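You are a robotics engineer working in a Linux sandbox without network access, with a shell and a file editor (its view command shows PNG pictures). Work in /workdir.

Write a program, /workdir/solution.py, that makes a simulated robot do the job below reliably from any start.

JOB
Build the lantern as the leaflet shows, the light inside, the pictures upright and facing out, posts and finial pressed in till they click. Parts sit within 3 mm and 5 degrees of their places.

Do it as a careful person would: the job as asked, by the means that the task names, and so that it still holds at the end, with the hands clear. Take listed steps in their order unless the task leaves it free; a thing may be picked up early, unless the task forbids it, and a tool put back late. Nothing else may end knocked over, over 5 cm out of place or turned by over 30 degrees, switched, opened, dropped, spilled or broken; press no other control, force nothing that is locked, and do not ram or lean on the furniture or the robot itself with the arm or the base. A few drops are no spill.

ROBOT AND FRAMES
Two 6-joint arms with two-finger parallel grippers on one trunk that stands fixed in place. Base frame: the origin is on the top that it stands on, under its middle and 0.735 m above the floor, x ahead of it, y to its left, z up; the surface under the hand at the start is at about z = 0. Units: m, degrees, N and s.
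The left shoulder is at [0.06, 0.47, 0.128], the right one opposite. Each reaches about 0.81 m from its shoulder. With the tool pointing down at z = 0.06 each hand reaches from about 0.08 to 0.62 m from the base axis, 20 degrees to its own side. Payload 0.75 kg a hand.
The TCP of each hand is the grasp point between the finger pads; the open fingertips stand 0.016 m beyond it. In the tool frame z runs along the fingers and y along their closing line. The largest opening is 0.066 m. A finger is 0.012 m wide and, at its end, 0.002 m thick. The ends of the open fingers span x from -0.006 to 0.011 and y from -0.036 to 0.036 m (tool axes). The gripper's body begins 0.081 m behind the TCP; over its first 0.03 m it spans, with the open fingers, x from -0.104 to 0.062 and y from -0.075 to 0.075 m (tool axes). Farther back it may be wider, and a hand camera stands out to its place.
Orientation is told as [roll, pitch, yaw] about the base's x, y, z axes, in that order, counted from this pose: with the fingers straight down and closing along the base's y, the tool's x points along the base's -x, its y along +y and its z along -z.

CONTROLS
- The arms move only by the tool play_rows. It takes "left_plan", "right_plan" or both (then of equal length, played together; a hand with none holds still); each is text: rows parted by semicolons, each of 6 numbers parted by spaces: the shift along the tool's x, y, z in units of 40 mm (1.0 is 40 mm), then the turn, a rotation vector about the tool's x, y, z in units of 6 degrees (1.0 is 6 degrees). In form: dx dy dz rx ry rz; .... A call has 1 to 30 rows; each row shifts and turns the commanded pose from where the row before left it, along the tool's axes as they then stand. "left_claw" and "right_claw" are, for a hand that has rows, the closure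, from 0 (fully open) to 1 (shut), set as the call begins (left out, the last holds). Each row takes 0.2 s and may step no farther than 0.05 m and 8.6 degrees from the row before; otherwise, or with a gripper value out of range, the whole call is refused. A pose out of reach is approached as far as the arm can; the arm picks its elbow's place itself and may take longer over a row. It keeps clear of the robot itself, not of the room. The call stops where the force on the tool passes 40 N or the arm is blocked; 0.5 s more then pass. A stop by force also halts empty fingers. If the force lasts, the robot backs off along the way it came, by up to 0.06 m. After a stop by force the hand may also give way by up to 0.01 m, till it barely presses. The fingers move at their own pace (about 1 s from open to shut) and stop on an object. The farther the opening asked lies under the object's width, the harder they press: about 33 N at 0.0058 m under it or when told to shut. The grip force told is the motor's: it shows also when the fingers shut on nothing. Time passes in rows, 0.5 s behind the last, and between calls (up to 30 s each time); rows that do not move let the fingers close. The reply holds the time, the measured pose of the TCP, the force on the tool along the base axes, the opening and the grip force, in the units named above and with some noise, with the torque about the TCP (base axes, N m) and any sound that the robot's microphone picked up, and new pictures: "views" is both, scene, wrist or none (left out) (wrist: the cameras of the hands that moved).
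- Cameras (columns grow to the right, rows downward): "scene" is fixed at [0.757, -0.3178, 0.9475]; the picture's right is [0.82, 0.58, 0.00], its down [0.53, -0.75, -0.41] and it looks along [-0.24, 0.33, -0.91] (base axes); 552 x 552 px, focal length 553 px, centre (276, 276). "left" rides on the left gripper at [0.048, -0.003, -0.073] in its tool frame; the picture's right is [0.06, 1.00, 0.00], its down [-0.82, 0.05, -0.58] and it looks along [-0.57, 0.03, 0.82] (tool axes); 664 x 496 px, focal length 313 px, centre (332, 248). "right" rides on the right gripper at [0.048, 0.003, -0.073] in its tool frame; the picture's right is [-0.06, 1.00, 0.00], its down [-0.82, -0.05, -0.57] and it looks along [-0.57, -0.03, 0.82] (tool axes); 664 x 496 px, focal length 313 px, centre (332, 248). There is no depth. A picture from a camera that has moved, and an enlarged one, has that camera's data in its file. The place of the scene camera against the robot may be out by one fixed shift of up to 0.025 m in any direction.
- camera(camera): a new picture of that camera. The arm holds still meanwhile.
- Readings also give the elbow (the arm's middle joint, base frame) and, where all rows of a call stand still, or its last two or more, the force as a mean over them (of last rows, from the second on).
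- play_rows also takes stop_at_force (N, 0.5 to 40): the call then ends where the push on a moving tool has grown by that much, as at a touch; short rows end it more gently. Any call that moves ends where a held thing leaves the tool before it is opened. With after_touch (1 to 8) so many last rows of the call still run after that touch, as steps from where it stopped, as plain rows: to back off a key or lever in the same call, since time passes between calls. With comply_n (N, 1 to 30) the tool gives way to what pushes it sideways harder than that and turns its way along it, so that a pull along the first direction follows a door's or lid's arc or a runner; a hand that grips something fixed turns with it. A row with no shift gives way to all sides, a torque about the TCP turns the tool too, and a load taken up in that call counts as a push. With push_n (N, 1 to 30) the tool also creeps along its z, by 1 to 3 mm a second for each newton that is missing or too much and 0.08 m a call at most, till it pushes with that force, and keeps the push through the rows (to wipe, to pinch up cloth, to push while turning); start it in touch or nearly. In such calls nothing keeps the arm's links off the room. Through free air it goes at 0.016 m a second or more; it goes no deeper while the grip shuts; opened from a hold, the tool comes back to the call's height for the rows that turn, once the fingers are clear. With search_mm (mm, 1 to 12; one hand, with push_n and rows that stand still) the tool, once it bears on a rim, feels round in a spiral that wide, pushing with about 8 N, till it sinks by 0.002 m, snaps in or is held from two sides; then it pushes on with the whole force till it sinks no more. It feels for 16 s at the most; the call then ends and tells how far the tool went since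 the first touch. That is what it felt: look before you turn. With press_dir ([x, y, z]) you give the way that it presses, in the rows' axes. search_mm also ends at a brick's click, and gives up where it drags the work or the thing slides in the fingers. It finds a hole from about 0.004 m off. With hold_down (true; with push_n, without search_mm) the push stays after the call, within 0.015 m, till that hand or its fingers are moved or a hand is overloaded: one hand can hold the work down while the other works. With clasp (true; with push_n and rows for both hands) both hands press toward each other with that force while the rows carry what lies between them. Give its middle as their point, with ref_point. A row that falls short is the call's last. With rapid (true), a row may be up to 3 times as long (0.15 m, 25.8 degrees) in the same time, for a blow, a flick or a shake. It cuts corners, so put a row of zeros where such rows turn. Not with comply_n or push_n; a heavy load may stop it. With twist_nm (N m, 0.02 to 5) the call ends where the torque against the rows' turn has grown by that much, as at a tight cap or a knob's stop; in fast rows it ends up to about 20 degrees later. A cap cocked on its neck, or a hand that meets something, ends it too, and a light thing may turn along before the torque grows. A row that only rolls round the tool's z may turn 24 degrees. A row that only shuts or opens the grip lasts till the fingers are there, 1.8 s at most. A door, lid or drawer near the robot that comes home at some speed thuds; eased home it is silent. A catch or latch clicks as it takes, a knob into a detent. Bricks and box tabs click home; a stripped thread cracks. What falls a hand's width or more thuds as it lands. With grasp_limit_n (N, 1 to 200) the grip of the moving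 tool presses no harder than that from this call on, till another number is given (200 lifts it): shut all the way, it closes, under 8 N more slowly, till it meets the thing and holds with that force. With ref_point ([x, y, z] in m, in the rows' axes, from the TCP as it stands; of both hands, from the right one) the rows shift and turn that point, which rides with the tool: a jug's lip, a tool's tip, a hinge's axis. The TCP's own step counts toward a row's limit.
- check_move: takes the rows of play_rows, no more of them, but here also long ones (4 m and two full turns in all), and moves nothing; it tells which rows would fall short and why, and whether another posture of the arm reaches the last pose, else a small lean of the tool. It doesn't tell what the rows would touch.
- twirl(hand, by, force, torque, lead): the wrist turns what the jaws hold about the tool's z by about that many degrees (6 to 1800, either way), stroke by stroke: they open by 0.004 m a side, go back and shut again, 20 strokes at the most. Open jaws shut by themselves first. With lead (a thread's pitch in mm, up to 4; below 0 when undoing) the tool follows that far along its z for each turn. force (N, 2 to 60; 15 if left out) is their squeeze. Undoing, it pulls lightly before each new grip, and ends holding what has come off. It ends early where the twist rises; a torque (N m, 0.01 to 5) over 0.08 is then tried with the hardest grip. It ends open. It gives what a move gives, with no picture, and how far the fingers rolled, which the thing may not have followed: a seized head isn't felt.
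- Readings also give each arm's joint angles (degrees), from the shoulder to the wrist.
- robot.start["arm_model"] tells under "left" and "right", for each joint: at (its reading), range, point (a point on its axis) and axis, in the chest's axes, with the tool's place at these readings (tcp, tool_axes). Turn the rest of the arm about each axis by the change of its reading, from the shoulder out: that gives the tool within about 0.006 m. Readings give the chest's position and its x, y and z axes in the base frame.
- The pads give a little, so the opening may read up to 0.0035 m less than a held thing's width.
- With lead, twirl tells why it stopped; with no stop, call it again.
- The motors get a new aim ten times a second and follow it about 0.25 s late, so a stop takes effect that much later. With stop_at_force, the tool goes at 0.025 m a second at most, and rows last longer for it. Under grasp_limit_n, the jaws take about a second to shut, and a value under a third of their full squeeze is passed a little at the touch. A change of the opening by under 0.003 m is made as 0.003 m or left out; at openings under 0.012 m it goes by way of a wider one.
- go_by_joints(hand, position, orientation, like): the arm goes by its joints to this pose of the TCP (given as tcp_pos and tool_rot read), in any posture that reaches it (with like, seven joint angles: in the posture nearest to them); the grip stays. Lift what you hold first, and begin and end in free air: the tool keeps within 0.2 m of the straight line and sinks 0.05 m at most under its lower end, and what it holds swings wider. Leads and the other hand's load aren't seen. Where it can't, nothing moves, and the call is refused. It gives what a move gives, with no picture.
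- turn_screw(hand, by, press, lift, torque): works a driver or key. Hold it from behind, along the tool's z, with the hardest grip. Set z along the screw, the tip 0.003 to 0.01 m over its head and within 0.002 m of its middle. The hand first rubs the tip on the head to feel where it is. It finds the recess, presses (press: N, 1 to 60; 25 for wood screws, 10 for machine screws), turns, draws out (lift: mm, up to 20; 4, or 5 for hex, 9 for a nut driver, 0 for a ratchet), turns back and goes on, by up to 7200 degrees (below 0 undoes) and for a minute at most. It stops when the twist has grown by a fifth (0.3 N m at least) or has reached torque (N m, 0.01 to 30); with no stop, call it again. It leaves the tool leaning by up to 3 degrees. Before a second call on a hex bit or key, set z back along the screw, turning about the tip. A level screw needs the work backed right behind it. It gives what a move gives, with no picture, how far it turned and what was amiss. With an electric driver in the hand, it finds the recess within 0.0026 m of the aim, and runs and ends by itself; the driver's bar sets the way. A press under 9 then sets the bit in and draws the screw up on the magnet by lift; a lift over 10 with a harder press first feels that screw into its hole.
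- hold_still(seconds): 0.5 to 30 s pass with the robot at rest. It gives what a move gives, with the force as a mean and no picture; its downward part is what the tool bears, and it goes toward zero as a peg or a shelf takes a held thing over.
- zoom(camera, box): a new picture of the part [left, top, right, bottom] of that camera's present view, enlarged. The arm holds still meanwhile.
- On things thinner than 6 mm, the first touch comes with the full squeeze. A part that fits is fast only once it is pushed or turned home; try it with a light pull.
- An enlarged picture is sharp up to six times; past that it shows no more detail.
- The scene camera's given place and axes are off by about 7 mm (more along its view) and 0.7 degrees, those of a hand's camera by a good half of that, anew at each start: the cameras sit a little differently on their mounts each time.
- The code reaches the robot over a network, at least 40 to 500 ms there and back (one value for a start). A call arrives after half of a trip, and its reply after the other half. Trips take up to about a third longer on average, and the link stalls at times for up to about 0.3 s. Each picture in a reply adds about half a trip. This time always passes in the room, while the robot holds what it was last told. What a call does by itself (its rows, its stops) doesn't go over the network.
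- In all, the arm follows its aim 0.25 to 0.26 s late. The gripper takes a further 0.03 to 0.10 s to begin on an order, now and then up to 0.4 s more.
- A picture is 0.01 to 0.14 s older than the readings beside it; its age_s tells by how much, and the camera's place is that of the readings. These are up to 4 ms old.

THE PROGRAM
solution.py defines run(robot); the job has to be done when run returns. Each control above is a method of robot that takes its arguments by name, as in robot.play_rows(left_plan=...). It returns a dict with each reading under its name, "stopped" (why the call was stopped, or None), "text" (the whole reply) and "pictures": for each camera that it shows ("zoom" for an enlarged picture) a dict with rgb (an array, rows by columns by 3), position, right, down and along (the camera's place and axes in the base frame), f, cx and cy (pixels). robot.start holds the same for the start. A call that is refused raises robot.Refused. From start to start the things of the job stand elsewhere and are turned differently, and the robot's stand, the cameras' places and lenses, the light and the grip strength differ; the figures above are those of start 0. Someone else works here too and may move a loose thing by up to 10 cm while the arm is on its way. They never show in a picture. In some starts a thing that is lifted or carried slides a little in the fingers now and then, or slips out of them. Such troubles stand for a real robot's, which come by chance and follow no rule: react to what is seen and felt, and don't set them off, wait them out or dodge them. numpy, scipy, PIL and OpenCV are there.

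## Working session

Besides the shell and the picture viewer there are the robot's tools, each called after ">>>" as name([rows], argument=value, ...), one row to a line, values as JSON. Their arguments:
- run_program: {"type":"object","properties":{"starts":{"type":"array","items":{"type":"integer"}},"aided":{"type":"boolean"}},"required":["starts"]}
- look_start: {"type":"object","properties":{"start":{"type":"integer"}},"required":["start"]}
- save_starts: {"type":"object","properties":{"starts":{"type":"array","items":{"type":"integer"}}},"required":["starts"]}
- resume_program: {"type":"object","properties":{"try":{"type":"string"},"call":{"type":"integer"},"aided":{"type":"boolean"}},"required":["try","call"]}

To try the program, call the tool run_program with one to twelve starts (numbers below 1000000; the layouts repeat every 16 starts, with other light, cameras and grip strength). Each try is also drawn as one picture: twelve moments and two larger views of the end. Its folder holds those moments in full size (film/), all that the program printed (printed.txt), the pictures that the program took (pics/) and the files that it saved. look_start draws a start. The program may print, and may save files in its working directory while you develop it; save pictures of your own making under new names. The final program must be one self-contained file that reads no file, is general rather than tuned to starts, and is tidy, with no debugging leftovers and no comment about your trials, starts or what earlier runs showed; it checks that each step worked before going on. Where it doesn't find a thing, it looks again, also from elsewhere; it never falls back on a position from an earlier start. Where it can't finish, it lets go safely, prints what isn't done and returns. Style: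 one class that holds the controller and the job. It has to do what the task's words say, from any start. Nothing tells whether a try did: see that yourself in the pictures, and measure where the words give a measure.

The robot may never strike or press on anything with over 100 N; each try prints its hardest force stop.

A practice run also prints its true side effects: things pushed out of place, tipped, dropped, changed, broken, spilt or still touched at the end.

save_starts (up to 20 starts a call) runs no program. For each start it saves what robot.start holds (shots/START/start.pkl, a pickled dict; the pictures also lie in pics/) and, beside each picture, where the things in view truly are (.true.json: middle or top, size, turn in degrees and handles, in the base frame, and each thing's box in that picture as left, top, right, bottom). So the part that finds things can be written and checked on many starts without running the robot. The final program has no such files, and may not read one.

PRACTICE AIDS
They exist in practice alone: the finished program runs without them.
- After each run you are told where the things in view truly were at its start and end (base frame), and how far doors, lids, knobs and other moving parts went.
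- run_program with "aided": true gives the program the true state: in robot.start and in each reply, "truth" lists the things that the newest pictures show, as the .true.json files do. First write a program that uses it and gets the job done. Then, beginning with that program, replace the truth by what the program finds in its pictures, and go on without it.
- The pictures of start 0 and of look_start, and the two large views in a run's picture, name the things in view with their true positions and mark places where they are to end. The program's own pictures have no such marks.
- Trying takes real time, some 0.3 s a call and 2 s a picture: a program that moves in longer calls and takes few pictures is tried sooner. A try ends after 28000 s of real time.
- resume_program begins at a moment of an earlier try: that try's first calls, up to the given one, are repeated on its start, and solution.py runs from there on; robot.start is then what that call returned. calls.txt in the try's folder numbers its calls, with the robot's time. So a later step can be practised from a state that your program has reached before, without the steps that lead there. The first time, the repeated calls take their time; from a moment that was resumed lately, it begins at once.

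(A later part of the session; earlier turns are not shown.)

```bash
cd /workdir && cat src/d_vision.py src/e_arm.py
```

```text
# ---------------------------------------------------------------- fitting models to pictures

NEAR = 0.01
#                 green hole white grey black board wood gold other
BRIGHTNESS = np.array([3, 0, 7, 6, 1, 3, 5, 4, 3])


def hues(rgb):
    """How green, golden and wood-coloured each colour is, from 0 to 1."""
    r, g, b = rgb[..., 0], rgb[..., 1], rgb[..., 2]
    green = np.clip(((g - np.maximum(r, b)) / (g + 12) - 0.08) / 0.1, 0, 1)
    warm = (r - b) / (r + 12)
    return green, np.clip((warm - 0.5) / 0.14, 0, 1), np.clip((warm - 0.24) / 0.1, 0, 1)


def view_of(picture, camera):
    rgb = cv2.GaussianBlur(picture["rgb"].astype(np.float32), (0, 0), 0.8)
    return SimpleNamespace(camera=camera, rgb=rgb, f=picture["f"], size=rgb.shape[1::-1],
                           centre=np.array([picture["cx"], picture["cy"]]) - 0.5)


def pixels(view, local):
    return view.centre + view.f * local[..., :2] / np.maximum(local[..., 2:], NEAR / 2)


def project(view, points):
    return pixels(view, apply(inverse(world(view.camera)), points))


def frustum(view):
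    """Planes (a, b, c, d) in the camera's frame that are positive inside the picture."""
    (cx, cy), (w, h), f = view.centre, view.size, view.f
    return np.array([(0, 0, 1, -NEAR), (f, 0, cx + 2, 0), (-f, 0, w + 1 - cx, 0),
                     (0, f, cy + 2, 0), (0, -f, h + 1 - cy, 0)])


def clipped(loop, planes):
    for plane in planes:
        level = loop @ plane[:3] + plane[3]
        if len(loop) == 0 or level.min() >= 0:
            continue
        kept = []
        for i in range(len(loop)):
            if (level[i - 1] < 0) != (level[i] < 0):
                kept.append(loop[i - 1] + (loop[i] - loop[i - 1]) * level[i - 1] / (level[i - 1] - level[i]))
            if level[i] >= 0:
                kept.append(loop[i])
        loop = np.array(kept).reshape(-1, 3)
    return loop


def render(view, bodies):
    """Which face of which body each pixel shows. The last face stands for the background."""
    w, h = view.size
    nearness = np.zeros((h, w), np.float32)
    shown = np.full((h, w), -1, np.int32)
    us = ((np.arange(w) - view.centre[0]) / view.f).astype(np.float32)
    vs = ((np.arange(h) - view.centre[1]) / view.f).astype(np.float32)[:, None]
    eye, bounds = inverse(world(view.camera)), frustum(view)
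    table, seen = [], []
    for number, body in enumerate(bodies):
        mesh, at = body.mesh, eye @ world(body)
        corners = apply(at, mesh.corners)
        outside = corners @ bounds[:, :3].T + bounds[:, 3] < 0
        if outside.all(axis=0).any():
            continue
        normals = mesh.normals @ at[:3, :3].T
        offsets = (normals * apply(at, mesh.anchors)).sum(axis=1)
        seen.append((number, corners, offsets < 0))
        spots, astray = pixels(view, corners), outside.any(axis=1)
        for face in np.flatnonzero(offsets < -1e-6):
            ids = mesh.loops[face]
            if astray[ids[0]].any():
                if outside[ids[0]].all(axis=0).any():
                    continue
                loops = [pixels(view, clipped(corners[i], bounds)) for i in ids]
                loops = [loop for loop in loops if len(loop) > 2]
                if not loops:
                    continue
            else:
                loops = [spots[i] for i in ids]
            x0, y0 = np.maximum(loops[0].min(axis=0), 0).astype(int)
            x1, y1 = np.minimum(loops[0].max(axis=0) + 2, (w, h)).astype(int)
            if x1 <= x0 or y1 <= y0:
                continue
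            mask = np.zeros((y1 - y0, x1 - x0), np.uint8)
            cv2.fillPoly(mask, [((loop - (x0, y0)) * 16).astype(np.int32) for loop in loops], 1, shift=4)
            plane = (normals[face] / offsets[face]).astype(np.float32)
            near = plane[0] * us[x0:x1] + plane[2] + plane[1] * vs[y0:y1]
            near = np.minimum(near, 1 / max(corners[ids[0], 2].min(), NEAR))
            front = (mask > 0) & (near > nearness[y0:y1, x0:x1])
            nearness[y0:y1, x0:x1][front] = near[front]
            shown[y0:y1, x0:x1][front] = len(table)
            table.append((number, mesh.tones[face], *plane))
    table = np.array(table + [(-1, OTHER, 0, 0, 1e-3)])
    return SimpleNamespace(face=shown, body=table[:, 0].astype(int), tone=table[:, 1].astype(int),
                           plane=table[:, 2:], seen=seen)


def edge_samples(view, bodies, gap=7):
    """Points on the model edges that should show, with the tones on their two sides."""
    drawn, bounds, parts = render(view, bodies), frustum(view), []
    for number, corners, front in drawn.seen:
        mesh = bodies[number].mesh
        if not bodies[number].tracked:
            continue
        facing = front[mesh.pairs].sum(axis=1)
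        ids = np.flatnonzero((facing == 1) | ((facing == 2) & mesh.sharp))
        a, b = corners[mesh.edges[ids, 0]], corners[mesh.edges[ids, 1]]
        la, lb = (c @ bounds[:, :3].T + bounds[:, 3] for c in (a, b))
        cut = la / np.where(la == lb, 1, la - lb)
        t0, t1 = np.where(la < 0, cut, 0).max(axis=1), np.where(lb < 0, cut, 1).min(axis=1)
        inside = (t1 > t0) & ~((la < 0) & (lb < 0)).any(axis=1)
        ids, a, b, t0, t1 = (v[inside] for v in (ids, a, b, t0, t1))
        first, last = a + (b - a) * t0[:, None], a + (b - a) * t1[:, None]
        run = pixels(view, last) - pixels(view, first)
        length = np.linalg.norm(run, axis=1)
        count = np.where(length > 1.5, np.clip(np.round(length / gap), 1, 40), 0).astype(int)
        of = np.repeat(np.arange(len(ids)), count)
        share = (np.arange(len(of)) - np.repeat(np.cumsum(count) - count, count) + 0.5) / count[of]
        share = share * first[of, 2] / (share * first[of, 2] + (1 - share) * last[of, 2])
        parts.append((np.full(len(of), number), ids[of], t0[of] + share * (t1 - t0)[of],
                      first[of] + share[:, None] * (last - first)[of],
                      run[of][:, ::-1] * (1, -1) / length[of, None], np.minimum(length / gap, 1)[of]))
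    if not parts:
        return None
    body, edge, share, local, normal, weight = (np.concatenate(v) for v in zip(*parts))
    spot = pixels(view, local)
    keep = ((spot > 4) & (spot < np.array(view.size) - 5)).all(axis=1)

    def face_at(offset):
        u, v = np.clip(np.round(spot + offset * normal), 0, np.array(view.size) - 1).astype(int).T
        return drawn.face[v, u]

    faces = np.c_[face_at(-2), face_at(2)]
    owner, tone, planes = drawn.body[faces], drawn.tone[faces], drawn.plane[faces]
    depth = local[:, 2:] / np.maximum((planes * local[:, None]).sum(axis=2), 1e-6)
    own = owner == body[:, None]
    ahead = local[:, 2:] - depth
    keep &= own.any(axis=1) & (ahead < np.where(own, 4 * MM, 1.5 * MM)).all(axis=1)
    keep &= (own & (np.abs(ahead) < 4 * MM)).any(axis=1)
    bend = (planes[:, 0] * planes[:, 1]).sum(axis=1) / np.linalg.norm(planes, axis=2).prod(axis=1)
    alike = tone[:, 0] == tone[:, 1]
    keep &= ~alike | (bend < 0.85) | (np.abs(ahead).max(axis=1) > 5 * MM)
    keep &= ~(alike & np.isin(tone[:, 0], (HOLE, BLACK, GOLD, WOOD)))
    masked = np.array([not b.tracked and b.masks for b in bodies] + [False])
    for offset in (-7, 7):
        near = face_at(offset)
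        keep &= ~(masked[drawn.body[near]] & ((drawn.plane[near] * local).sum(axis=1) > 1))
    if not keep.any():
        return None
    point = apply(world(view.camera), local)
    for number in np.unique(body):
        point[body == number] = apply(inverse(world(bodies[number])), point[body == number])
    return SimpleNamespace(view=view, bodies=bodies, body=body[keep], edge=edge[keep], share=share[keep],
                           point=point[keep], spot=spot[keep], normal=normal[keep], tone=tone[keep],
                           weight=(weight * np.where(alike, 0.4, 1))[keep], scale=view.f / local[keep, 2])


def scan(found, reach):
    """Scores, along each sample's normal, how much the picture looks like its edge."""
    steps = np.arange(-reach - 3, reach + 4, dtype=np.float32)
    along = found.normal[:, ::-1] * (1, -1)
    colour = 0
    for side in (-1.5, 0, 1.5):
        grid = ((found.spot + side * along)[:, None] + steps[:, None] * found.normal[:, None]).astype(np.float32)
        colour = colour + cv2.remap(found.view.rgb, grid[..., 0], grid[..., 1], cv2.INTER_LINEAR,
                                    borderMode=cv2.BORDER_REPLICATE) / 3
    slope = np.linalg.norm(colour[:, 2:] - colour[:, :-2], axis=2)
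    low, mid, high = slope[:, 1:-3], slope[:, 2:-2], slope[:, 3:-1]
    peak = (mid >= low) & (mid > high)
    found.offset = steps[3:-3] + np.where(peak, (high - low) / np.maximum(2 * (2 * mid - low - high), 1e-6), 0)
    green, gold, wood = hues(colour)
    light, plain = colour.mean(axis=2), (1 - green) * (1 - wood)
    dark = np.clip((75 - light) / 25, 0, 1)
    match = np.stack([np.maximum(green, np.clip((22 - light) / 10, 0, 1)), np.clip((110 - light) / 25, 0, 1),
                      np.maximum(plain, 0.5 * (1 - green) * (1 - gold)), plain,
                      np.maximum(plain * np.clip((125 - light) / 25, 0, 1), dark * (1 - green)), plain,
                      np.maximum(wood * (1 - 0.6 * gold), 0.3 * plain), np.maximum(gold, 0.5 * wood), 1 + 0 * plain])
    rows = np.arange(len(light))
    (a, b), before, after = found.tone.T, slice(None, -6), slice(6, None)
    score = peak * mid / (mid + 0.12 * light[:, 3:-3] + 4) * (mid > 3.5)
    score = score * match[a, rows, before] * match[b, rows, after]
    for this, other, part in ((a, b, before), (b, a, after)):
        vague = (this == OTHER) & np.isin(other, (GREEN, GOLD))
        score[vague] *= 1 - 0.8 * match[other, rows, part][vague]
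    rise = (BRIGHTNESS[b] - BRIGHTNESS[a]) * ((found.tone != OTHER).all(axis=1) | (found.tone == BLACK).any(axis=1))
    coloured = np.isin(found.tone, (GREEN, GOLD, WOOD)).any(axis=1) & ~(found.tone == HOLE).any(axis=1)
    wrong = (light[:, after] - light[:, before]) * rise[:, None] < 0
    score = score * np.where(wrong & ~coloured[:, None], np.where((found.tone == WHITE).any(axis=1), 0.5, 0.1)[:, None], 1)
    found.score = score.astype(np.float32)
    return found


def linearised(found, free):
    """How far each sample has moved along its normal, and how the free frames would move it."""
    view, points = found.view, np.empty_like(found.point)
    signs = np.zeros((len(points), len(free)))
    for number in np.unique(found.body):
        body, mine = found.bodies[number], found.body == number
        points[mine] = apply(world(body), found.point[mine])
        signs[mine] = [int(rides_on(body, item)) - int(rides_on(view.camera, item)) for item in free]
    camera = world(view.camera)
    local = apply(inverse(camera), points)
    moved = ((pixels(view, local) - found.spot) * found.normal).sum(axis=1)
    pull = np.c_[found.normal, -(found.normal * local[:, :2]).sum(axis=1) / local[:, 2]]
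    pull = (pull * view.f / local[:, 2:]) @ camera[:3, :3].T
    columns = []
    for k, item in enumerate(free):
        axes = np.eye(3) if item.parent is None else world(item.parent)[:3, :3]
        lever = np.cross(points - world(item)[:3, 3], pull)
        columns.append(signs[:, k:k + 1] * np.c_[pull @ axes, lever @ axes])
    return moved, np.hstack(columns)


def coarse(views, bodies, item, cov, seed=0, most=110):
    """Searches the uncertain range of one frame for the pose at which most edges agree."""
    root, dice, tables = np.linalg.cholesky(cov), np.random.default_rng(seed), []
    for view in views:
        found = edge_samples(view, bodies, gap=10)
        if found is None:
            continue
        rates = linearised(found, [item])[1] @ root
        sway = np.linalg.norm(rates, axis=1)
        use = (sway > 1e-6) & ((found.tone[:, 0] != found.tone[:, 1]) | (found.tone[:, 0] == WHITE))
        if use.any():
            reach = int(np.clip(3 * np.percentile(sway[use], 90), 8, most))
            score = np.pad(scan(found, reach).score[use], ((0, 0), (most - reach + 12,) * 2))
            tables.append((rates[use], score * found.weight[use, None], np.maximum(found.scale[use] * MM / 4, 1)))
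    if not tables:
        return
    rates, score, coarseness = (np.concatenate(v) for v in zip(*tables))
    pick = dice.permutation(len(rates))[:500]
    rates, score = rates[pick].astype(np.float32), score[pick]
    sway, rows = np.sqrt((rates ** 2).sum(axis=1).mean()), np.arange(len(pick))[:, None]
    best, size, count = np.zeros((1, 6)), 1.3, 4000
    while True:
        blur = max(1.5, 0.22 * sway * size)
        soft = np.zeros_like(score)
        for width, share in ((blur * 1.6, 0.35), (blur, 0.35), (blur * 0.5, 0.3)):
            soft += share * ndimage.maximum_filter1d(score, 2 * int(width) + 1, axis=1)
        tries = np.vstack([best, best[dice.integers(len(best), size=count)] + size * dice.normal(size=(count, 6))])
        columns = np.clip(rates @ tries.T.astype(np.float32) + most + 12.5, 0, score.shape[1] - 1).astype(np.int16)
        merit = soft[rows, columns].sum(axis=0)
        merit = merit / max(merit.max(), 1e-6) - 0.003 * (tries ** 2).sum(axis=1)
        best = tries[np.argsort(-merit)[:25]]
        if blur <= 1.5:
            break
        size, count = size * 0.5, 2000
    item.at = nudged(item.at, root @ best[0])


def fit(views, bodies, priors, reaches=(12, 6)):
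    """Moves the frames in priors, a list of (frame, expected pose, covariance), onto the pictures."""
    free = [item for item, _, _ in priors]
    stiff = np.zeros((6 * len(free),) * 2)
    for k, (_, _, cov) in enumerate(priors):
        stiff[6 * k:6 * k + 6, 6 * k:6 * k + 6] = np.linalg.inv(cov)
    normal, scans = stiff, []
    for reach in reaches:
        scans = [scan(s, reach + 2) for s in (edge_samples(view, bodies) for view in views) if s is not None]
        for width in np.geomspace(reach / 2, max(1.0, reach / 6), 6):
            normal = stiff.copy()
            pull = stiff @ np.concatenate([step_between(item.at, mean) for item, mean, _ in priors])
            for found in scans:
                moved, rates = linearised(found, free)
                slack = np.hypot(width, 0.15 * MM * found.scale)
                miss = found.offset - moved[:, None]
                merit = found.score / (1 + (miss / slack[:, None]) ** 2) ** 2
                rows, best = np.arange(len(miss)), merit.argmax(axis=1)
                found.miss, found.merit = miss[rows, best], merit[rows, best]
                found.hit = (found.score[rows, best] > 0.12) & (np.abs(found.miss) < np.hypot(1.6, 0.45 * MM * found.scale))
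                weight = found.weight * found.merit / (1 + (0.3 * MM * found.scale) ** 2)
                normal += rates.T @ (rates * weight[:, None])
                pull += rates.T @ (weight * found.miss)
            for item, step in zip(free, np.linalg.solve(normal, pull).reshape(-1, 6)):
                item.at = nudged(item.at, step)
    return SimpleNamespace(scans=scans, free=free, cov=np.linalg.inv(normal))


def support(result, wanted, view=None):
    """The share of the wanted bodies' outline that the pictures bear out, and its length."""
    hits = total = 0.0
    for found in result.scans:
        if view is None or found.view is view:
            mine = np.array([any(b is w for w in wanted) for b in found.bodies])[found.body]
            mine &= found.tone[:, 0] != found.tone[:, 1]
            hits += found.weight[mine & found.hit].sum()
            total += found.weight[mine].sum()
    return hits / max(total, 1e-6), total




def lock_on(views, bodies, item, wanted, enough=0.8):
    """Searches for one frame, ever more widely, till the views bear the wanted bodies out."""
    expected, tries = item.at, []
    for seed, (afresh, wider) in enumerate(((True, 1), (False, 0.5), (True, 3), (False, 1), (True, 6), (False, 0.5))):
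        item.at = expected if afresh else max(tries, key=lambda t: t[0])[2]
        coarse(views, bodies, item, item.cov * wider, seed)
        share, length = support(fit(views, bodies, [(item, expected, item.cov * 2)], (8,)), wanted)
        off = step_between(expected, item.at)
        tries.append((share * min(length / 15, 1) - 0.003 * off @ np.linalg.solve(item.cov, off), share, item.at))
        if share > enough and length > 15:
            break
    _, share, item.at = max(tries, key=lambda t: t[0])
    return share
# ---------------------------------------------------------------- the arm

UPPER, CRANK, FORE, HAND = np.hypot(0.3, 0.06), np.arctan2(0.06, 0.3), 0.3, 0.2
LOWEST = np.array([-100, -60, 27, -140, 18, -168]) * DEG
HIGHEST = np.array([100, 67, 150, 140, 121, 168]) * DEG
LEVER = np.array([0.6, 0.6, 0.45, 0.22, 0.22, 0.1])
STIFFNESS = np.array([43, 265, 227, 78, 37, 10.4])
FRICTION = np.array([0.25, 0.7, 0.45, 0.15, 0.17, 0.28]) * DEG
RUN_UP = np.array([0.45, 0.4, 0.6, 1.0, 1.0, 1.0]) * DEG


def chain(shoulder, q):
    """The tool's pose, and a point and the direction of each joint's axis."""
    swing = about_z(q[0])
    fore = swing @ about_y(q[1] + q[2])
    elbow = shoulder + UPPER * swing @ about_y(q[1] + CRANK)[:, 2]
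    wrist = elbow + FORE * fore[:, 2]
    rolled = fore @ about_z(q[3])
    rot = rolled @ about_y(q[4]) @ about_z(q[5])
    points = np.array([shoulder, shoulder, elbow, wrist, wrist, wrist])
    axes = np.array([Z, swing[:, 1], swing[:, 1], fore[:, 2], rolled[:, 1], rot[:, 2]])
    return pose(wrist + HAND * rot[:, 2], rot), points, axes


def jacobian(shoulder, q):
    tool, points, axes = chain(shoulder, q)
    return np.c_[np.cross(axes, tool[:3, 3] - points), axes].T


def joints_for(shoulder, tool, near=None):
    """Joint angles for a tool pose, elbow up; beyond reach the arm is simply stretched."""
    wrist = tool[:3, 3] - HAND * tool[:3, 2] - shoulder
    bend = np.arccos(np.clip((wrist @ wrist - UPPER ** 2 - FORE ** 2) / (2 * UPPER * FORE), -1, 1))
    lean = np.arctan2(np.hypot(*wrist[:2]), wrist[2]) - np.arctan2(FORE * np.sin(bend), UPPER + FORE * np.cos(bend))
    swing = np.arctan2(wrist[1], wrist[0])
    m = (about_z(swing) @ about_y(lean + bend)).T @ tool[:3, :3]
    q = np.array([swing, lean - CRANK, bend + CRANK, np.arctan2(m[1, 2], m[0, 2]),
                  np.arccos(np.clip(m[2, 2], -1, 1)), np.arctan2(m[2, 1], -m[2, 0])])
    return q if near is None else near + (q - near + np.pi) % (2 * np.pi) - np.pi


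def in_range(q, margin=0.0):
    return bool((q > LOWEST + margin).all() and (q < HIGHEST - margin).all())


def weight_levers(shoulder, q):
    """The moment of the arm's own weight about each joint, in N m."""
    tool, points, axes = chain(shoulder, q)
    places = np.array([(points[1] + points[2]) / 2, (points[2] + points[3]) / 2,
                       apply(tool, (-0.01, 0, -0.12))])
    loads = np.array([0.72, 0.62, 0.52])[:, None] * -9.8 * Z
    first = (0, 0, 1, 2, 2, 2)
    return np.array([axes[j] @ np.cross(places[first[j]:] - points[j], loads[first[j]:]).sum(axis=0)
                     for j in range(6)])


def row_text(poses):
    rows = []
    for a, b in zip(poses, poses[1:]):
        step = inverse(a) @ b
        rows.append(" ".join("%.5f" % v for v in np.r_[step[:3, 3] / 0.04, turn_vector(step[:3, :3]) / (6 * DEG)]))
    return ";".join(rows)




def arm_balls(shoulder, q, balls):
    """The hand's balls and some along the two links, in the world."""
    tool, points, _ = chain(shoulder, q)
    shares = np.linspace(0, 1, 6)[1:, None]
    links = np.vstack([points[1] + shares * (points[2] - points[1]), points[2] + shares * (points[3] - points[2])])
    return np.vstack([placed(tool, balls), np.c_[links, np.full(len(links), 0.037)]])


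def span(a, b):
    """About how far the hand goes between two sets of joint angles."""
    return np.linalg.norm((b - a) * LEVER)


# ---------------------------------------------------------------- learning an arm's errors

def nearness(a, b, width):
    return np.exp(-0.5 * cdist(a * LEVER, b * LEVER, "sqeuclidean") / width ** 2)


def posture(shoulder, q, mileage):
    """The ways in which the true tool pose may differ from the read one: everywhere, nearby, by play."""
    rates, whole = jacobian(shoulder, q), np.eye(6)
    whole[:3, 3:] = np.cross(np.eye(3), chain(shoulder, q)[0][:3, 3] - shoulder)
    return SimpleNamespace(
        q=q, mileage=mileage,
        everywhere=np.c_[whole @ np.sqrt(spread(12, 0.7)), rates * 1.5 * DEG,
                         rates * weight_levers(shoulder, q) * 0.2 * DEG],
        nearby=np.c_[rates * 0.6 * DEG, np.sqrt(spread(1.5, 0.3))],
        play=np.c_[rates * 0.1 * DEG, np.sqrt(spread(0.3, 0.05))])


def stacked(postures):
    return SimpleNamespace(**{key: np.vstack([getattr(p, key) for p in postures]) for key in vars(postures[0])})


def kinship(a, b):
    """Covariance between the reading errors at two stacks of postures."""
    each = np.ones((6, 6))
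    return (a.everywhere @ b.everywhere.T + a.nearby @ b.nearby.T * np.kron(nearness(a.q, b.q, 0.15), each)
            + a.play @ b.play.T * np.kron(np.exp(-np.abs(a.mileage - b.mileage.T) / 0.01), each))


def error_model(sights):
    """Regression over sights: (posture, error seen there, its covariance)."""
    postures, errors, noises = zip(*sights)
    postures = stacked(postures)
    weights = np.linalg.inv(kinship(postures, postures) + block_diag(*noises))
    return SimpleNamespace(postures=postures, weights=weights, gains=weights @ np.concatenate(errors))


def reading_error(model, at):
    """The step from the read tool pose to the true one, and its covariance."""
    at = stacked([at])
    if model is None:
        return np.zeros(6), kinship(at, at)
    kin = kinship(at, model.postures)
    return kin @ model.gains, kinship(at, at) - kin @ model.weights @ kin.T


def leads(shoulder, seen, qs, sides):
    """How far each joint's aim has to lead its angle, at rest after moving to these sides.

    seen holds earlier (angles, sides, leads); a side of 0 marks a joint that told nothing.
    """
    count = len(seen)
    angles = np.array([s[0] for s in seen] + list(qs))
    signs = np.array([s[1] for s in seen] + list(sides))
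    sag = np.array([weight_levers(shoulder, q) for q in angles]) / STIFFNESS
    result = signs * FRICTION - sag
    close, closest = (nearness(angles, angles[:count], width) for width in (0.15, 0.015))
    for j in range(6):
        use = np.flatnonzero(signs[:count, j])
        if len(use):
            side, load = signs[:, j], sag[:, j] / DEG
            terms = np.c_[0.3 + 0 * side, 0.4 * load, 0.25 * side, 0.2 * side * np.abs(load)]
            alike = np.outer(side, side[use])
            kin = (terms @ terms[use].T + close[:, use] * (0.12 ** 2 + 0.08 ** 2 * alike)
                   + closest[:, use] * 0.08 ** 2 * (1 + alike))
            missed = np.array([seen[k][2][j] for k in use]) - result[use, j]
            result[count:, j] += kin[count:] @ np.linalg.solve(kin[use] + 0.1 ** 2 * np.eye(len(use)), missed)
    return result[count:]


def eased(count):
    """Shares of a way that starts and ends slowly, in steps of at most 1 / count."""
    steps = np.r_[0.3, 0.7, np.ones(max(int(np.ceil(count - 2.1)), 0)), 0.7, 0.3, 0.1]
    return np.cumsum(steps) / steps.sum()


def strain(q):
    """How awkward a posture is."""
    bend, wrist = (q[2] - CRANK) / DEG, q[4] / DEG
    return (max(50 - bend, 0) / 20) ** 2 + (max(45 - wrist, 0) / 20) ** 2 + (max(abs(q[3]) / DEG - 70, 0) / 40) ** 2
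```

```bash
cd /workdir && cat src/f_robot.py src/g_sight.py
```

```text
# ---------------------------------------------------------------- the controller and the job

def tool_reading(state, name):
    return pose(state[name + "_tcp_pos"], Rotation.from_euler("xyz", state[name + "_tool_rot"], degrees=True).as_matrix() @ DOWN)


def camera_reading(picture):
    return pose(picture["position"], Rotation.from_matrix(np.c_[picture["right"], picture["down"], picture["along"]]).as_matrix())


def camera_node(name, picture, parent, mm, deg):
    at = camera_reading(picture) if parent is None else inverse(parent.at) @ camera_reading(picture)
    axes = np.kron(np.eye(2), at[:3, :3])
    return node(name, at, parent=parent, cov=axes @ spread(mm, deg) @ axes.T, wide=view_of(picture, None))


def new_arm(start, name):
    tool = node(name, tool_reading(start, name))
    tool.cov = None
    shoulder = apply(pose(start["chest position"], np.transpose(start["chest axes"])), start["arm_model"][name]["point"][1])
    fingers = [node("finger", np.eye(4), finger_mesh(side, backs), tool, tracked=backs[0] < 30, masks=True, side=side)
               for side in (1, -1) for backs in ((25, 0), (97, 65, 42, 28, 25))]
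    return SimpleNamespace(
        name=name, tool=tool, shoulder=shoulder, fingers=fingers,
        palm=node("palm", np.eye(4), PALM, tool, tracked=False, masks=True),
        lens=node("lens", np.eye(4), LENS, tool, tracked=False, masks=True),
        forearm=node("forearm", np.eye(4), FOREARM, tracked=False, masks=True),
        camera=camera_node(name, start["pictures"][name], tool, (3, 3, 6), 0.4),
        q=joints_for(shoulder, tool.at), aim=None, side=np.zeros(6), edge=np.zeros(6),
        mileage=0.0, rests=[], sights=[], errors=None, held=None)


class LanternBuilder:
    """Moves the arms, keeps a model of the table up to date from the pictures, and builds the lantern."""

    def __init__(self, robot):
        self.robot = robot
        self.state = dict(robot.start)
        self.dice = np.random.default_rng(0)
        self.arms = [new_arm(robot.start, name) for name in HANDS]
        self.scene = camera_node("scene", robot.start["pictures"]["scene"], None, (8, 8, 14), 0.9)
        self.things = []
        self.clicks = 0
        self.sense()

    # ------------------------------------------------------------ readings

    def call(self, control, **arguments):
        try:
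            reply = getattr(self.robot, control)(**arguments)
        except self.robot.Refused as refusal:
            raise RuntimeError(f"{control} was refused: {refusal}") from None
        self.clicks += "snap" in str(reply.get("heard"))
        self.state.update(reply)
        self.sense()
        return reply

    def sense(self):
        for arm in self.arms:
            arm.read, arm.gap = tool_reading(self.state, arm.name), self.state[arm.name + "_finger_gap"]
            arm.force = np.array(self.state[arm.name + "_contact_force"])
            q = joints_for(arm.shoulder, arm.read, arm.q)
            arm.mileage, arm.q = arm.mileage + span(arm.q, q), q
            error, arm.tool.cov = self.error_at(arm, q)
            arm.tool.at = nudged(arm.read, error)
            for finger in arm.fingers:
                finger.at = pose(Y * finger.side * arm.gap / 2)
            points = chain(arm.shoulder, q)[1]
            arm.forearm.at = pose(points[2], about_z(q[0]) @ about_y(q[1] + q[2]))

    def error_at(self, arm, q):
        return reading_error(arm.errors, posture(arm.shoulder, q, arm.mileage + span(arm.q, q)))

    def joints_to_read(self, arm, tool):
        """The joint angles that the arm will read when its tool truly has this pose."""
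        q = joints_for(arm.shoulder, tool)
        for _ in range(3):
            q = joints_for(arm.shoulder, nudged(tool, -self.error_at(arm, q)[0]), q)
        return q

    def other(self, arm):
        return self.arms[arm is self.arms[0]]

    # ------------------------------------------------------------ moving the joints

    def jump(self, arm, q):
        """Gives the arm an absolute aim, from which rows can then be counted."""
        tool = chain(arm.shoulder, q)[0]
        angles = Rotation.from_matrix(tool[:3, :3] @ DOWN).as_euler("xyz", degrees=True)
        self.call("go_by_joints", hand=arm.name, position=tool[:3, 3].tolist(), orientation=angles.tolist())
        arm.aim, arm.side = q, np.zeros(6)

    def play(self, arm, aims, **options):
        """Plays joint aims as rows, split where they would be too long."""
        rows = [arm.aim]
        for aim in aims:
            last = rows[-1]
            step = step_between(chain(arm.shoulder, last)[0], chain(arm.shoulder, aim)[0])
            count = 1 + int(max(np.linalg.norm(step[:3]) / 0.046, np.linalg.norm(step[3:]) / (8 * DEG)))
            rows += [last + (aim - last) * (k + 1) / count for k in range(count)]
        for first in range(0, len(rows) - 1, 30):
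            part = rows[first:first + 31]
            options[arm.name + "_plan"] = row_text([chain(arm.shoulder, q)[0] for q in part])
            reply = self.call("play_rows", **options)
            arm.aim = part[-1]
            if reply["stopped"]:
                self.jump(arm, self.idle_aim(arm))
                raise RuntimeError(f"the {arm.name} arm was stopped: {reply['stopped']}")

    def drive(self, arm, path, free=True, **options):
        """Leads the read joint angles along a path, allowing for each joint's sag and friction.

        Where the hand ends in free air, the leads that the joints needed are noted for next time.
        """
        here, side, run, sides = arm.q, arm.side, np.zeros(6), []
        for q in path:
            moving = np.abs(q - here) > np.where(np.sign(q - here) == side, 0.02, 0.07) * DEG
            heading = np.where(moving, np.sign(q - here), side)
            run = np.where(heading == side, run, 0) + moving * np.abs(q - here)
            here, side = np.where(moving, q, here), heading
            sides.append(side)
        lead = leads(arm.shoulder, arm.rests, [arm.q, *path], [arm.side, *sides])
        gone = np.cumsum(np.abs(np.diff([arm.q, *path], axis=0)), axis=0)
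        unturned = np.cumprod(np.array(sides) * arm.side > 0, axis=0)
        aims = path + lead[1:] + (arm.edge - lead[0]) * unturned * np.exp(-gone / (2 * DEG))
        aims[:, 2] = np.maximum(aims[:, 2], CRANK + 5 * DEG)
        self.play(arm, aims, **options)
        arm.side, arm.edge = side, arm.aim - (arm.q if free else path[-1])
        if free:
            arm.rests = (arm.rests + [(arm.q, side * (run > 0.3 * DEG), arm.edge)])[-120:]

    @staticmethod
    def idle_aim(arm):
        return arm.q + leads(arm.shoulder, arm.rests, [arm.q], [np.zeros(6)])[0]

    def rest(self, arm):
        """Takes the lead off the joints, so that they do not creep on."""
        self.play(arm, [self.idle_aim(arm)])
        arm.side = np.zeros(6)

    @staticmethod
    def opening(arm, gap):
        return {arm.name + "_claw": float(np.clip(1 - gap / WIDEST, 0, 1))}

    def claw(self, arm, gap):
        self.play(arm, [arm.aim], **self.opening(arm, gap))

    def line(self, arm, start, end, step):
        """Joint angles along a straight way between two true tool poses."""
        way = step_between(start, end)
        shares = eased(max(np.linalg.norm(way[:3]), 0.15 * np.linalg.norm(way[3:])) / step)
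        return np.array([self.joints_to_read(arm, nudged(start, way * share)) for share in shares])

    def glide(self, arm, tool, step=0.012, free=True):
        """Moves the tool straight to a true pose."""
        self.drive(arm, self.line(arm, arm.tool.at, tool, step), free)

    def land(self, arm, tool, onward=()):
        """Comes down to a true pose with every joint sliding, which ends the same way each time.

        From there the tool goes on through the onward poses, where it may touch something.
        """
        goal = self.joints_to_read(arm, tool)
        run = goal - self.joints_to_read(arm, shifted(tool, Z * 0.014))
        run = np.where(run < -0.05 * DEG, -1, 1) * np.maximum(np.abs(run), RUN_UP)
        path = [(arm.q + goal - run) / 2, goal - run, goal - run, *(goal - np.outer(1 - eased(4), run))]
        self.drive(arm, np.array(path + [self.joints_to_read(arm, at) for at in onward]), free=not onward)

    def press(self, arm, forces):
        """Pushes straight down at the fingertips with one force after the other, till something clicks."""
        rates, clicks = jacobian(arm.shoulder, arm.q), self.clicks
        torques = -(rates[:3] + np.cross(rates[3:].T, arm.read[:3, :3] @ PINCH).T)[2]
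        start = arm.q + leads(arm.shoulder, arm.rests, [arm.q], [np.clip(torques / 0.1, -1, 1)])[0]
        for force in forces:
            aim = start + force * torques / STIFFNESS
            self.play(arm, [(arm.aim + aim) / 2, aim, aim])
            if self.clicks > clicks:
                break
        self.play(arm, [(arm.aim + self.idle_aim(arm)) / 2, self.idle_aim(arm)])
        arm.side = np.zeros(6)

    # ------------------------------------------------------------ keeping clear

    def balls_of(self, arm, gap=None, held=True):
        balls = hand_balls(arm.gap if gap is None else gap)
        balls[:, 3] += 0.02 * np.maximum(-balls[:, 2], 0)
        return np.vstack([balls, placed(arm.held.at, part_balls(arm.held))]) if arm.held and held else balls

    def filled(self, arm, tool=None):
        """The balls that the arm fills at a true tool pose, or where it is."""
        return arm_balls(arm.shoulder, joints_for(arm.shoulder, arm.tool.at if tool is None else tool), self.balls_of(arm))

    def space(self, arm, without=(), gap=None, held=True, others=None):
        """What the arm has to keep clear of; `others` are balls, the other arm's if not given."""
        tools = [a.tool for a in self.arms]
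        things = [t for t in self.things if not any(t is w for w in without) and not any(t.parent is tool for tool in tools)]
        return SimpleNamespace(arm=arm, boxes=boxes_of(things), balls=self.balls_of(arm, gap, held),
                               others=self.filled(self.other(arm)) if others is None else others)

    @staticmethod
    def room(space, q):
        balls = arm_balls(space.arm.shoulder, q, space.balls)
        room = gaps(balls, space.boxes).min()
        return min(room, gap_between(balls, space.others) - 0.008) if len(space.others) else room

    def cost(self, space, tool, least=1.5 * MM, ample=10 * MM):
        """How awkward and tight a true tool pose is; infinite where it cannot be taken."""
        wrist = tool[:3, 3] - HAND * tool[:3, 2]
        if wrist[2] < 0.05 or np.linalg.norm(wrist - space.arm.shoulder) > UPPER + FORE - 0.003:
            return np.inf
        q = joints_for(space.arm.shoulder, tool)
        if not in_range(q):
            return np.inf
        room = self.room(space, q)
        read = joints_for(space.arm.shoulder, nudged(tool, -self.error_at(space.arm, q)[0])) if room > least else q
        if room <= least or not in_range(read):
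            return np.inf
        return strain(read) + 2 * (max(ample - room, 0) / (ample - least)) ** 2

    def route(self, space, start, goal, margin=0.025):
        """A way through joint space, found in a lazily checked road map."""
        ends = [(q, self.room(space, q) - 2 * MM) for q in (start, goal)]

        def clear(q):
            return self.room(space, q) >= min([margin] + [room + 0.2 * span(q, end) for end, room in ends])

        def passable(a, b):
            shares = np.linspace(0, 1, 3 + int(span(a, b) / 0.01))[1:-1]
            return all(clear(a + (b - a) * s) for s in self.dice.permutation(shares))

        if passable(start, goal):
            return [start, goal]
        stops = [start, goal]
        for scatter in (0.05, 0.08, 0.12, 0.2):
            for share in np.clip(self.dice.uniform(-0.3, 1.3, 70), 0, 1):
                q = start + (goal - start) * share + scatter * (self.dice.normal(size=6) * 0.7 - (0, 1, 0, 0, 0, 0)) / LEVER
                if in_range(q) and clear(q):
                    stops.append(q)
            lengths, checked = cdist(stops * LEVER, stops * LEVER) + 0.06, set()
            for _ in range(250):
                far, before = dijkstra(lengths, indices=1, return_predecessors=True)
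                if np.isinf(far[0]):
                    break
                way = [0]
                while way[-1] != 1:
                    way.append(before[way[-1]])
                for a, b in zip(way, way[1:]):
                    if (a, b) not in checked and not passable(stops[a], stops[b]):
                        lengths[a, b] = lengths[b, a] = np.inf
                        break
                    checked.add((a, b))
                else:
                    return [stops[k] for k in way]
        return None

    def travel(self, arm, tool, **options):
        """Takes the tool to a true pose by a clear way."""
        way = self.route(self.space(arm), joints_for(arm.shoulder, arm.tool.at), joints_for(arm.shoulder, tool))
        if way is None:
            raise RuntimeError(f"the {arm.name} arm has no clear way")
        path = []
        for a, b in zip(way, way[1:]):
            path += [a + (b - a) * s for s in eased(max(span(a, b) / 0.03, np.linalg.norm(b - a) / (7 * DEG)))]
        self.drive(arm, np.array([self.joints_to_read(arm, chain(arm.shoulder, q)[0]) for q in path]), **options)

    @staticmethod
    def parking(arm):
        return pose(arm.shoulder + (0.3, 0, 0.13), DOWN)

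    def park(self, arm):
        self.travel(arm, self.parking(arm))

    def make_way(self, arm, tools):
        """Sends the other arm off if it is near any of these tool poses."""
        other = self.other(arm)
        if min(gap_between(self.filled(arm, tool), self.filled(other)) for tool in tools) < 0.05:
            self.park(other)

    # ------------------------------------------------------------ looking

    def snap(self, camera, focus=None, radius=0.06):
        """A new view from a camera, enlarged round the focus if there is one."""
        if focus is not None:
            local, size = apply(inverse(world(camera)), focus), np.array(camera.wide.size)
            half = size * np.clip(radius * camera.wide.f / max(local[2], NEAR) / size.min(), 1 / 12, 1 / 2)
            middle = np.clip(pixels(camera.wide, local), half, size - half)
            box = np.round(np.r_[middle - half, middle + half]).astype(int).tolist()
            return view_of(self.call("zoom", camera=camera.name, box=box)["pictures"]["zoom"], camera)
        return view_of(self.call("camera", camera=camera.name)["pictures"][camera.name], camera)

    def bodies(self):
        return self.things + [part for arm in self.arms for part in (*arm.fingers, arm.palm, arm.lens, arm.forearm)]

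    def measure(self, views, parts=()):
        """Fits the hands, the cameras, the loose base and some parts to the views, and learns the arms' errors."""
        bodies = self.bodies()
        frames = [arm.tool for arm in self.arms] + [self.scene, self.base, *parts]
        self.scene.cov = self.scene.cov + spread(0.1, 0.02)
        self.base.cov = self.base.cov + spread((0.3, 0.3, 0.01), (0.01, 0.01, 0.3))
        priors = [(frame, frame.at, frame.cov + spread(0.02, 0.01)) for frame in frames]
        for arm in self.arms:
            own = [view for view in views if view.camera is arm.camera]
            if own and np.trace(arm.tool.cov[:3, :3]) > (1.2 * MM) ** 2:
                lock_on(own, bodies, arm.tool, [t for t in self.things if t is not arm.held])
        if np.trace(self.base.cov[:3, :3]) > (1.5 * MM) ** 2:
            lock_on(views, bodies, self.base, [self.base])
        for part in parts:
            lock_on(views, bodies, part, [part], 0.7)
        result = fit(views, bodies, priors)
        for k, frame in enumerate(frames):
            frame.cov = result.cov[6 * k:6 * k + 6, 6 * k:6 * k + 6]
        for arm, (_, _, before) in zip(self.arms, priors):
            if any(view.camera is arm.camera for view in views) and np.trace(arm.tool.cov) < 0.8 * np.trace(before):
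                sight = posture(arm.shoulder, arm.q, arm.mileage), step_between(arm.read, arm.tool.at), arm.tool.cov + spread(0.05, 0.02)
                arm.sights = (arm.sights + [sight])[-70:]
                arm.errors = error_model(arm.sights)
        return result

    def calibrate_camera(self, arm):
        """Finds how the hand's camera sits on its mount from the outline of the fingers."""
        camera, prior = arm.camera, (arm.camera, arm.camera.at, arm.camera.cov)
        views = [view_of(self.robot.start["pictures"][arm.name], camera), self.snap(camera)]
        coarse(views, arm.fingers, camera, camera.cov)
        result = fit(views, arm.fingers, [prior], (12, 6, 4))
        return support(result, arm.fingers)[0] > 0.6

    def blobs(self, view, tone, height, area):
        """Where patches of a colour lie that the model does not explain, those nearest the area first."""
        green, gold, wood = hues(view.rgb)
        light = view.rgb.mean(axis=2)
        mask = {GREEN: green, GOLD: gold * (light > 35)}[tone] > 0.5
        bodies = self.bodies()
        drawn, leaflet = render(view, bodies), next((k for k, b in enumerate(bodies) if b.name == "leaflet"), -2)
        explained = np.isin(drawn.tone[drawn.face], (tone, HOLE)) | (drawn.body[drawn.face] == leaflet)
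        mask &= ~ndimage.binary_dilation(explained, iterations=2)
        labels, count = ndimage.label(ndimage.binary_dilation(mask, iterations=2))
        camera, found = world(view.camera), []
        for k, box in enumerate(ndimage.find_objects(labels)):
            rows, columns = np.nonzero((labels[box] == k + 1) & mask[box])
            ray = camera[:3, :3] @ np.r_[((columns.mean() + box[1].start, rows.mean() + box[0].start) - view.centre) / view.f, 1]
            depth = (height - camera[2, 3]) / min(ray[2], -1e-3)
            place, size = camera[:3, 3] + depth * ray, len(rows) * (depth / view.f) ** 2
            if 0.27 < place[0] < 0.74 and abs(place[1]) < 0.6 and area / 8 < size < area * 6:
                found.append((abs(np.log(size / area)), place))
        return [place for _, place in sorted(found, key=lambda blob: blob[0])]

    def set_kit(self):
        """Makes the model of the board and what stands on it; the leaflet's stand is a slope behind it."""
        self.board = board = thing("board", np.eye(4))
        self.base = thing("base", pose(Z * 18 * MM), board)
        self.base.cov = spread((0.5, 0.5, 0.02), (0.02, 0.02, 0.5))
        self.posts = [thing("post", pose(np.r_[at, 11] * MM), board) for at in POST_HOLDERS]
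        self.panels = [thing("panel", pose(np.r_[at, 0] * MM, about_y(2.8 * DEG)), board) for at in PANEL_RACKS]
        self.kit = [board, self.base, *self.posts, *self.panels]
        self.kit += [thing("holder", pose(np.r_[at, 0] * MM), board) for at in POST_HOLDERS + [FINIAL_HOLDER]]
        self.kit += [thing("rack", pose(np.r_[at, 0] * MM), board) for at in PANEL_RACKS]
        self.leaflet = thing("leaflet", pose((-0.195, 0, -BOARD_TOP), about_y(-27.5 * DEG)), board)

    def find_kit(self):
        """Finds the board by the green base on it, and ties the world frame to it."""
        self.set_kit()
        board, kit = self.board, self.kit
        bodies, scene = self.bodies() + kit, (self.scene, self.scene.at, self.scene.cov)
        view, flat, tries = self.snap(self.scene, (0.38, -0.04, 0), 0.45), spread((15, 15, 0.01), (0.01, 0.01, 6)), []
        for place in self.blobs(view, GREEN, 0.025, 0.011)[:5]:
            board.at = pose((*place[:2], BOARD_TOP))
            coarse([view], bodies, board, spread((12, 12, 8), (0.7, 0.7, 5)))
            result = fit([view], bodies, [(board, board.at, spread(10, 2))])
            tries.append((support(result, kit)[0], board.at))
        if not tries or max(share for share, _ in tries) < 0.4:
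            return False
        seen = max(tries, key=lambda t: t[0])[1]
        board.at = pose((*seen[:2, 3], BOARD_TOP), about_z(np.arctan2(seen[1, 0], seen[0, 0])))
        self.scene.at = board.at @ inverse(seen) @ self.scene.at
        result = fit([view], bodies, [scene, (board, board.at, flat)])
        self.scene.cov = result.cov[:6, :6]
        fit([view], bodies, [scene])
        self.leaflet.cov = spread((15, 20, 1), (0.2, 0.5, 3))
        self.things = kit + [self.leaflet]
        if lock_on([view], self.bodies(), self.leaflet, [self.leaflet], 0.7) < 0.4:
            self.leaflet.boxes = self.leaflet.boxes + (0.015, 0, 0, 0.015, 0.03, 0, 0)
        self.leaflet.tracked = False
        return True

    def find_hands(self):
        """Lets each hand look at the base from high up, and moves the world frame to where the arms have it."""
        for arm in self.arms:
            side = np.sign(arm.shoulder[1])
            rot = about_z(side * 90 * DEG) @ about_y(40 * DEG) @ about_z(np.pi) @ DOWN
            self.travel(arm, pose(self.board.at[:3, 3] + (-0.03, side * 0.17, 0.2), rot))
            self.measure([self.snap(arm.camera)])
        shift = np.mean([step_between(arm.tool.at, arm.read) for arm in self.arms], axis=0) * (1, 1, 0, 0, 0, 0)
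        for frame in (self.board, self.scene):
            frame.at = nudged(frame.at, shift)
        for arm in self.arms:
            arm.sights = [(at, error + shift, noise) for at, error, noise in arm.sights]
            arm.errors = error_model(arm.sights) if arm.sights else None
        self.sense()

    def on_board(self, place):
        return bool((np.abs(apply(inverse(self.board.at), place)[:2]) < (0.15, 0.3)).all())

    def recognise(self, part, place, views):
        """Tries the ways a part can rest at about this place, and keeps the one that the views bear out best."""
        bodies, tries = self.bodies() + [part], []
        floor = BOARD_TOP * self.on_board(place)
        for tilt, height, yaws in part.rests:
            for yaw in yaws:
                rot = about_z(yaw * DEG) @ about_y(tilt * DEG)
                part.at = pose((*place[:2], floor + height * MM), rot) @ pose(-part.middle)
                prior = part, part.at, spread((5, 5, 4), (10, 10, 14))
                coarse(views, bodies, part, prior[2])
                share, length = support(fit(views, bodies, [prior]), [part])
                tries.append((share * min(length / 20, 1), part.at))
        share, part.at = max(tries, key=lambda t: t[0])
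        part.cov = doubt(part, 5, 8)
        return share

    def find(self, part, views):
        """Looks for a loose part in the views, and enters it in the model if it is there."""
        self.things, part.parent, part.lost = [t for t in self.things if t is not part], None, True
        for view in views:
            for place in self.blobs(view, part.tone, *part.patch)[:4]:
                if self.recognise(part, place, [self.snap(view.camera, place, part.radius + 0.03)]) > 0.55:
                    self.things.append(part)
                    self.hang(part, self.board)
                    part.lost = False
                    return True
        return False

    def scene_views(self):
        middle = self.board.at[:3, 3]
        return [self.snap(self.scene, middle + (0.02, side * 0.2, 0), 0.27) for side in (-1, 1)]

    # ------------------------------------------------------------ watching with a free hand

    def lookouts(self, arm, focus):
        """Tool poses from which the hand's camera has the focus clear of its fingers."""
        mount = arm.camera.at
        sight = mount[:3, :3] @ unit((0, -0.33, 1))
        pitch = np.arctan2(sight[0], sight[2])
        for bearing, rise, distance, roll in itertools.product(range(0, 360, 15), (25, 35, 48, 62), (0.2, 0.27, 0.35), (0, 90, 180, 270)):
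            rot = about_z(bearing * DEG) @ about_y((90 + rise) * DEG) @ about_z(roll * DEG)
            eye = focus - distance * rot[:, 2]
            rot = rot @ about_y(-pitch)
            yield pose(eye - rot @ mount[:3, 3], rot)

    def watch(self, arm, focus, busy=(), across=None, margin=0.035):
        """Puts the hand where its camera sees the focus past all things and past the other arm at its busy poses.

        `across` is a line of sight that the new one should differ from.
        """
        other = self.other(arm)
        crowd = np.vstack([self.filled(other, tool) for tool in [other.tool.at, *busy]])
        blinds = np.vstack([self.filled(other, tool) for tool in busy or [other.tool.at]])
        space, now, tries = self.space(arm, others=crowd), joints_for(arm.shoulder, arm.tool.at), []
        across = unit(focus - self.scene.at[:3, 3]) if across is None else across
        for tool in [arm.tool.at, *self.lookouts(arm, focus)]:
            q, eye = joints_for(arm.shoulder, tool), tool @ arm.camera.at
            line, (u, v) = focus - eye[:3, 3], pixels(arm.camera.wide, apply(inverse(eye), focus)) / arm.camera.wide.size
            if in_range(q, 3 * DEG) and abs(u - 0.5) < 0.3 and 0.08 < v < 0.36 and line @ eye[:3, 2] > 0.1:
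                tries.append((0.3 * strain(q) + 0.8 * span(now, q) + 0.4 * (tool is not arm.tool.at) + 2 * np.linalg.norm(line)
                              + 3 * (unit(line) @ across) ** 2, tool, q, line))
        rated = []
        for cost, tool, q, line in sorted(tries, key=lambda t: t[0]):
            if len(rated) > 5 and cost > min(r[0] for r in rated):
                break
            if self.room(space, q) > margin:
                ray = np.c_[focus - np.outer(np.linspace(0.03, 0.2, 18), unit(line)), np.zeros(18)]
                free = min(gaps(ray, space.boxes).min(), gap_between(ray, blinds) + 0.005)
                rated.append((cost + 3 * np.clip(1 - free / 0.012, 0, 1.5), tool))
        tool = min(rated, key=lambda r: r[0])[1] if rated else self.parking(arm)
        if tool is not arm.tool.at:
            self.travel(arm, tool)
            self.rest(arm)
            self.measure([self.snap(arm.camera)])
```

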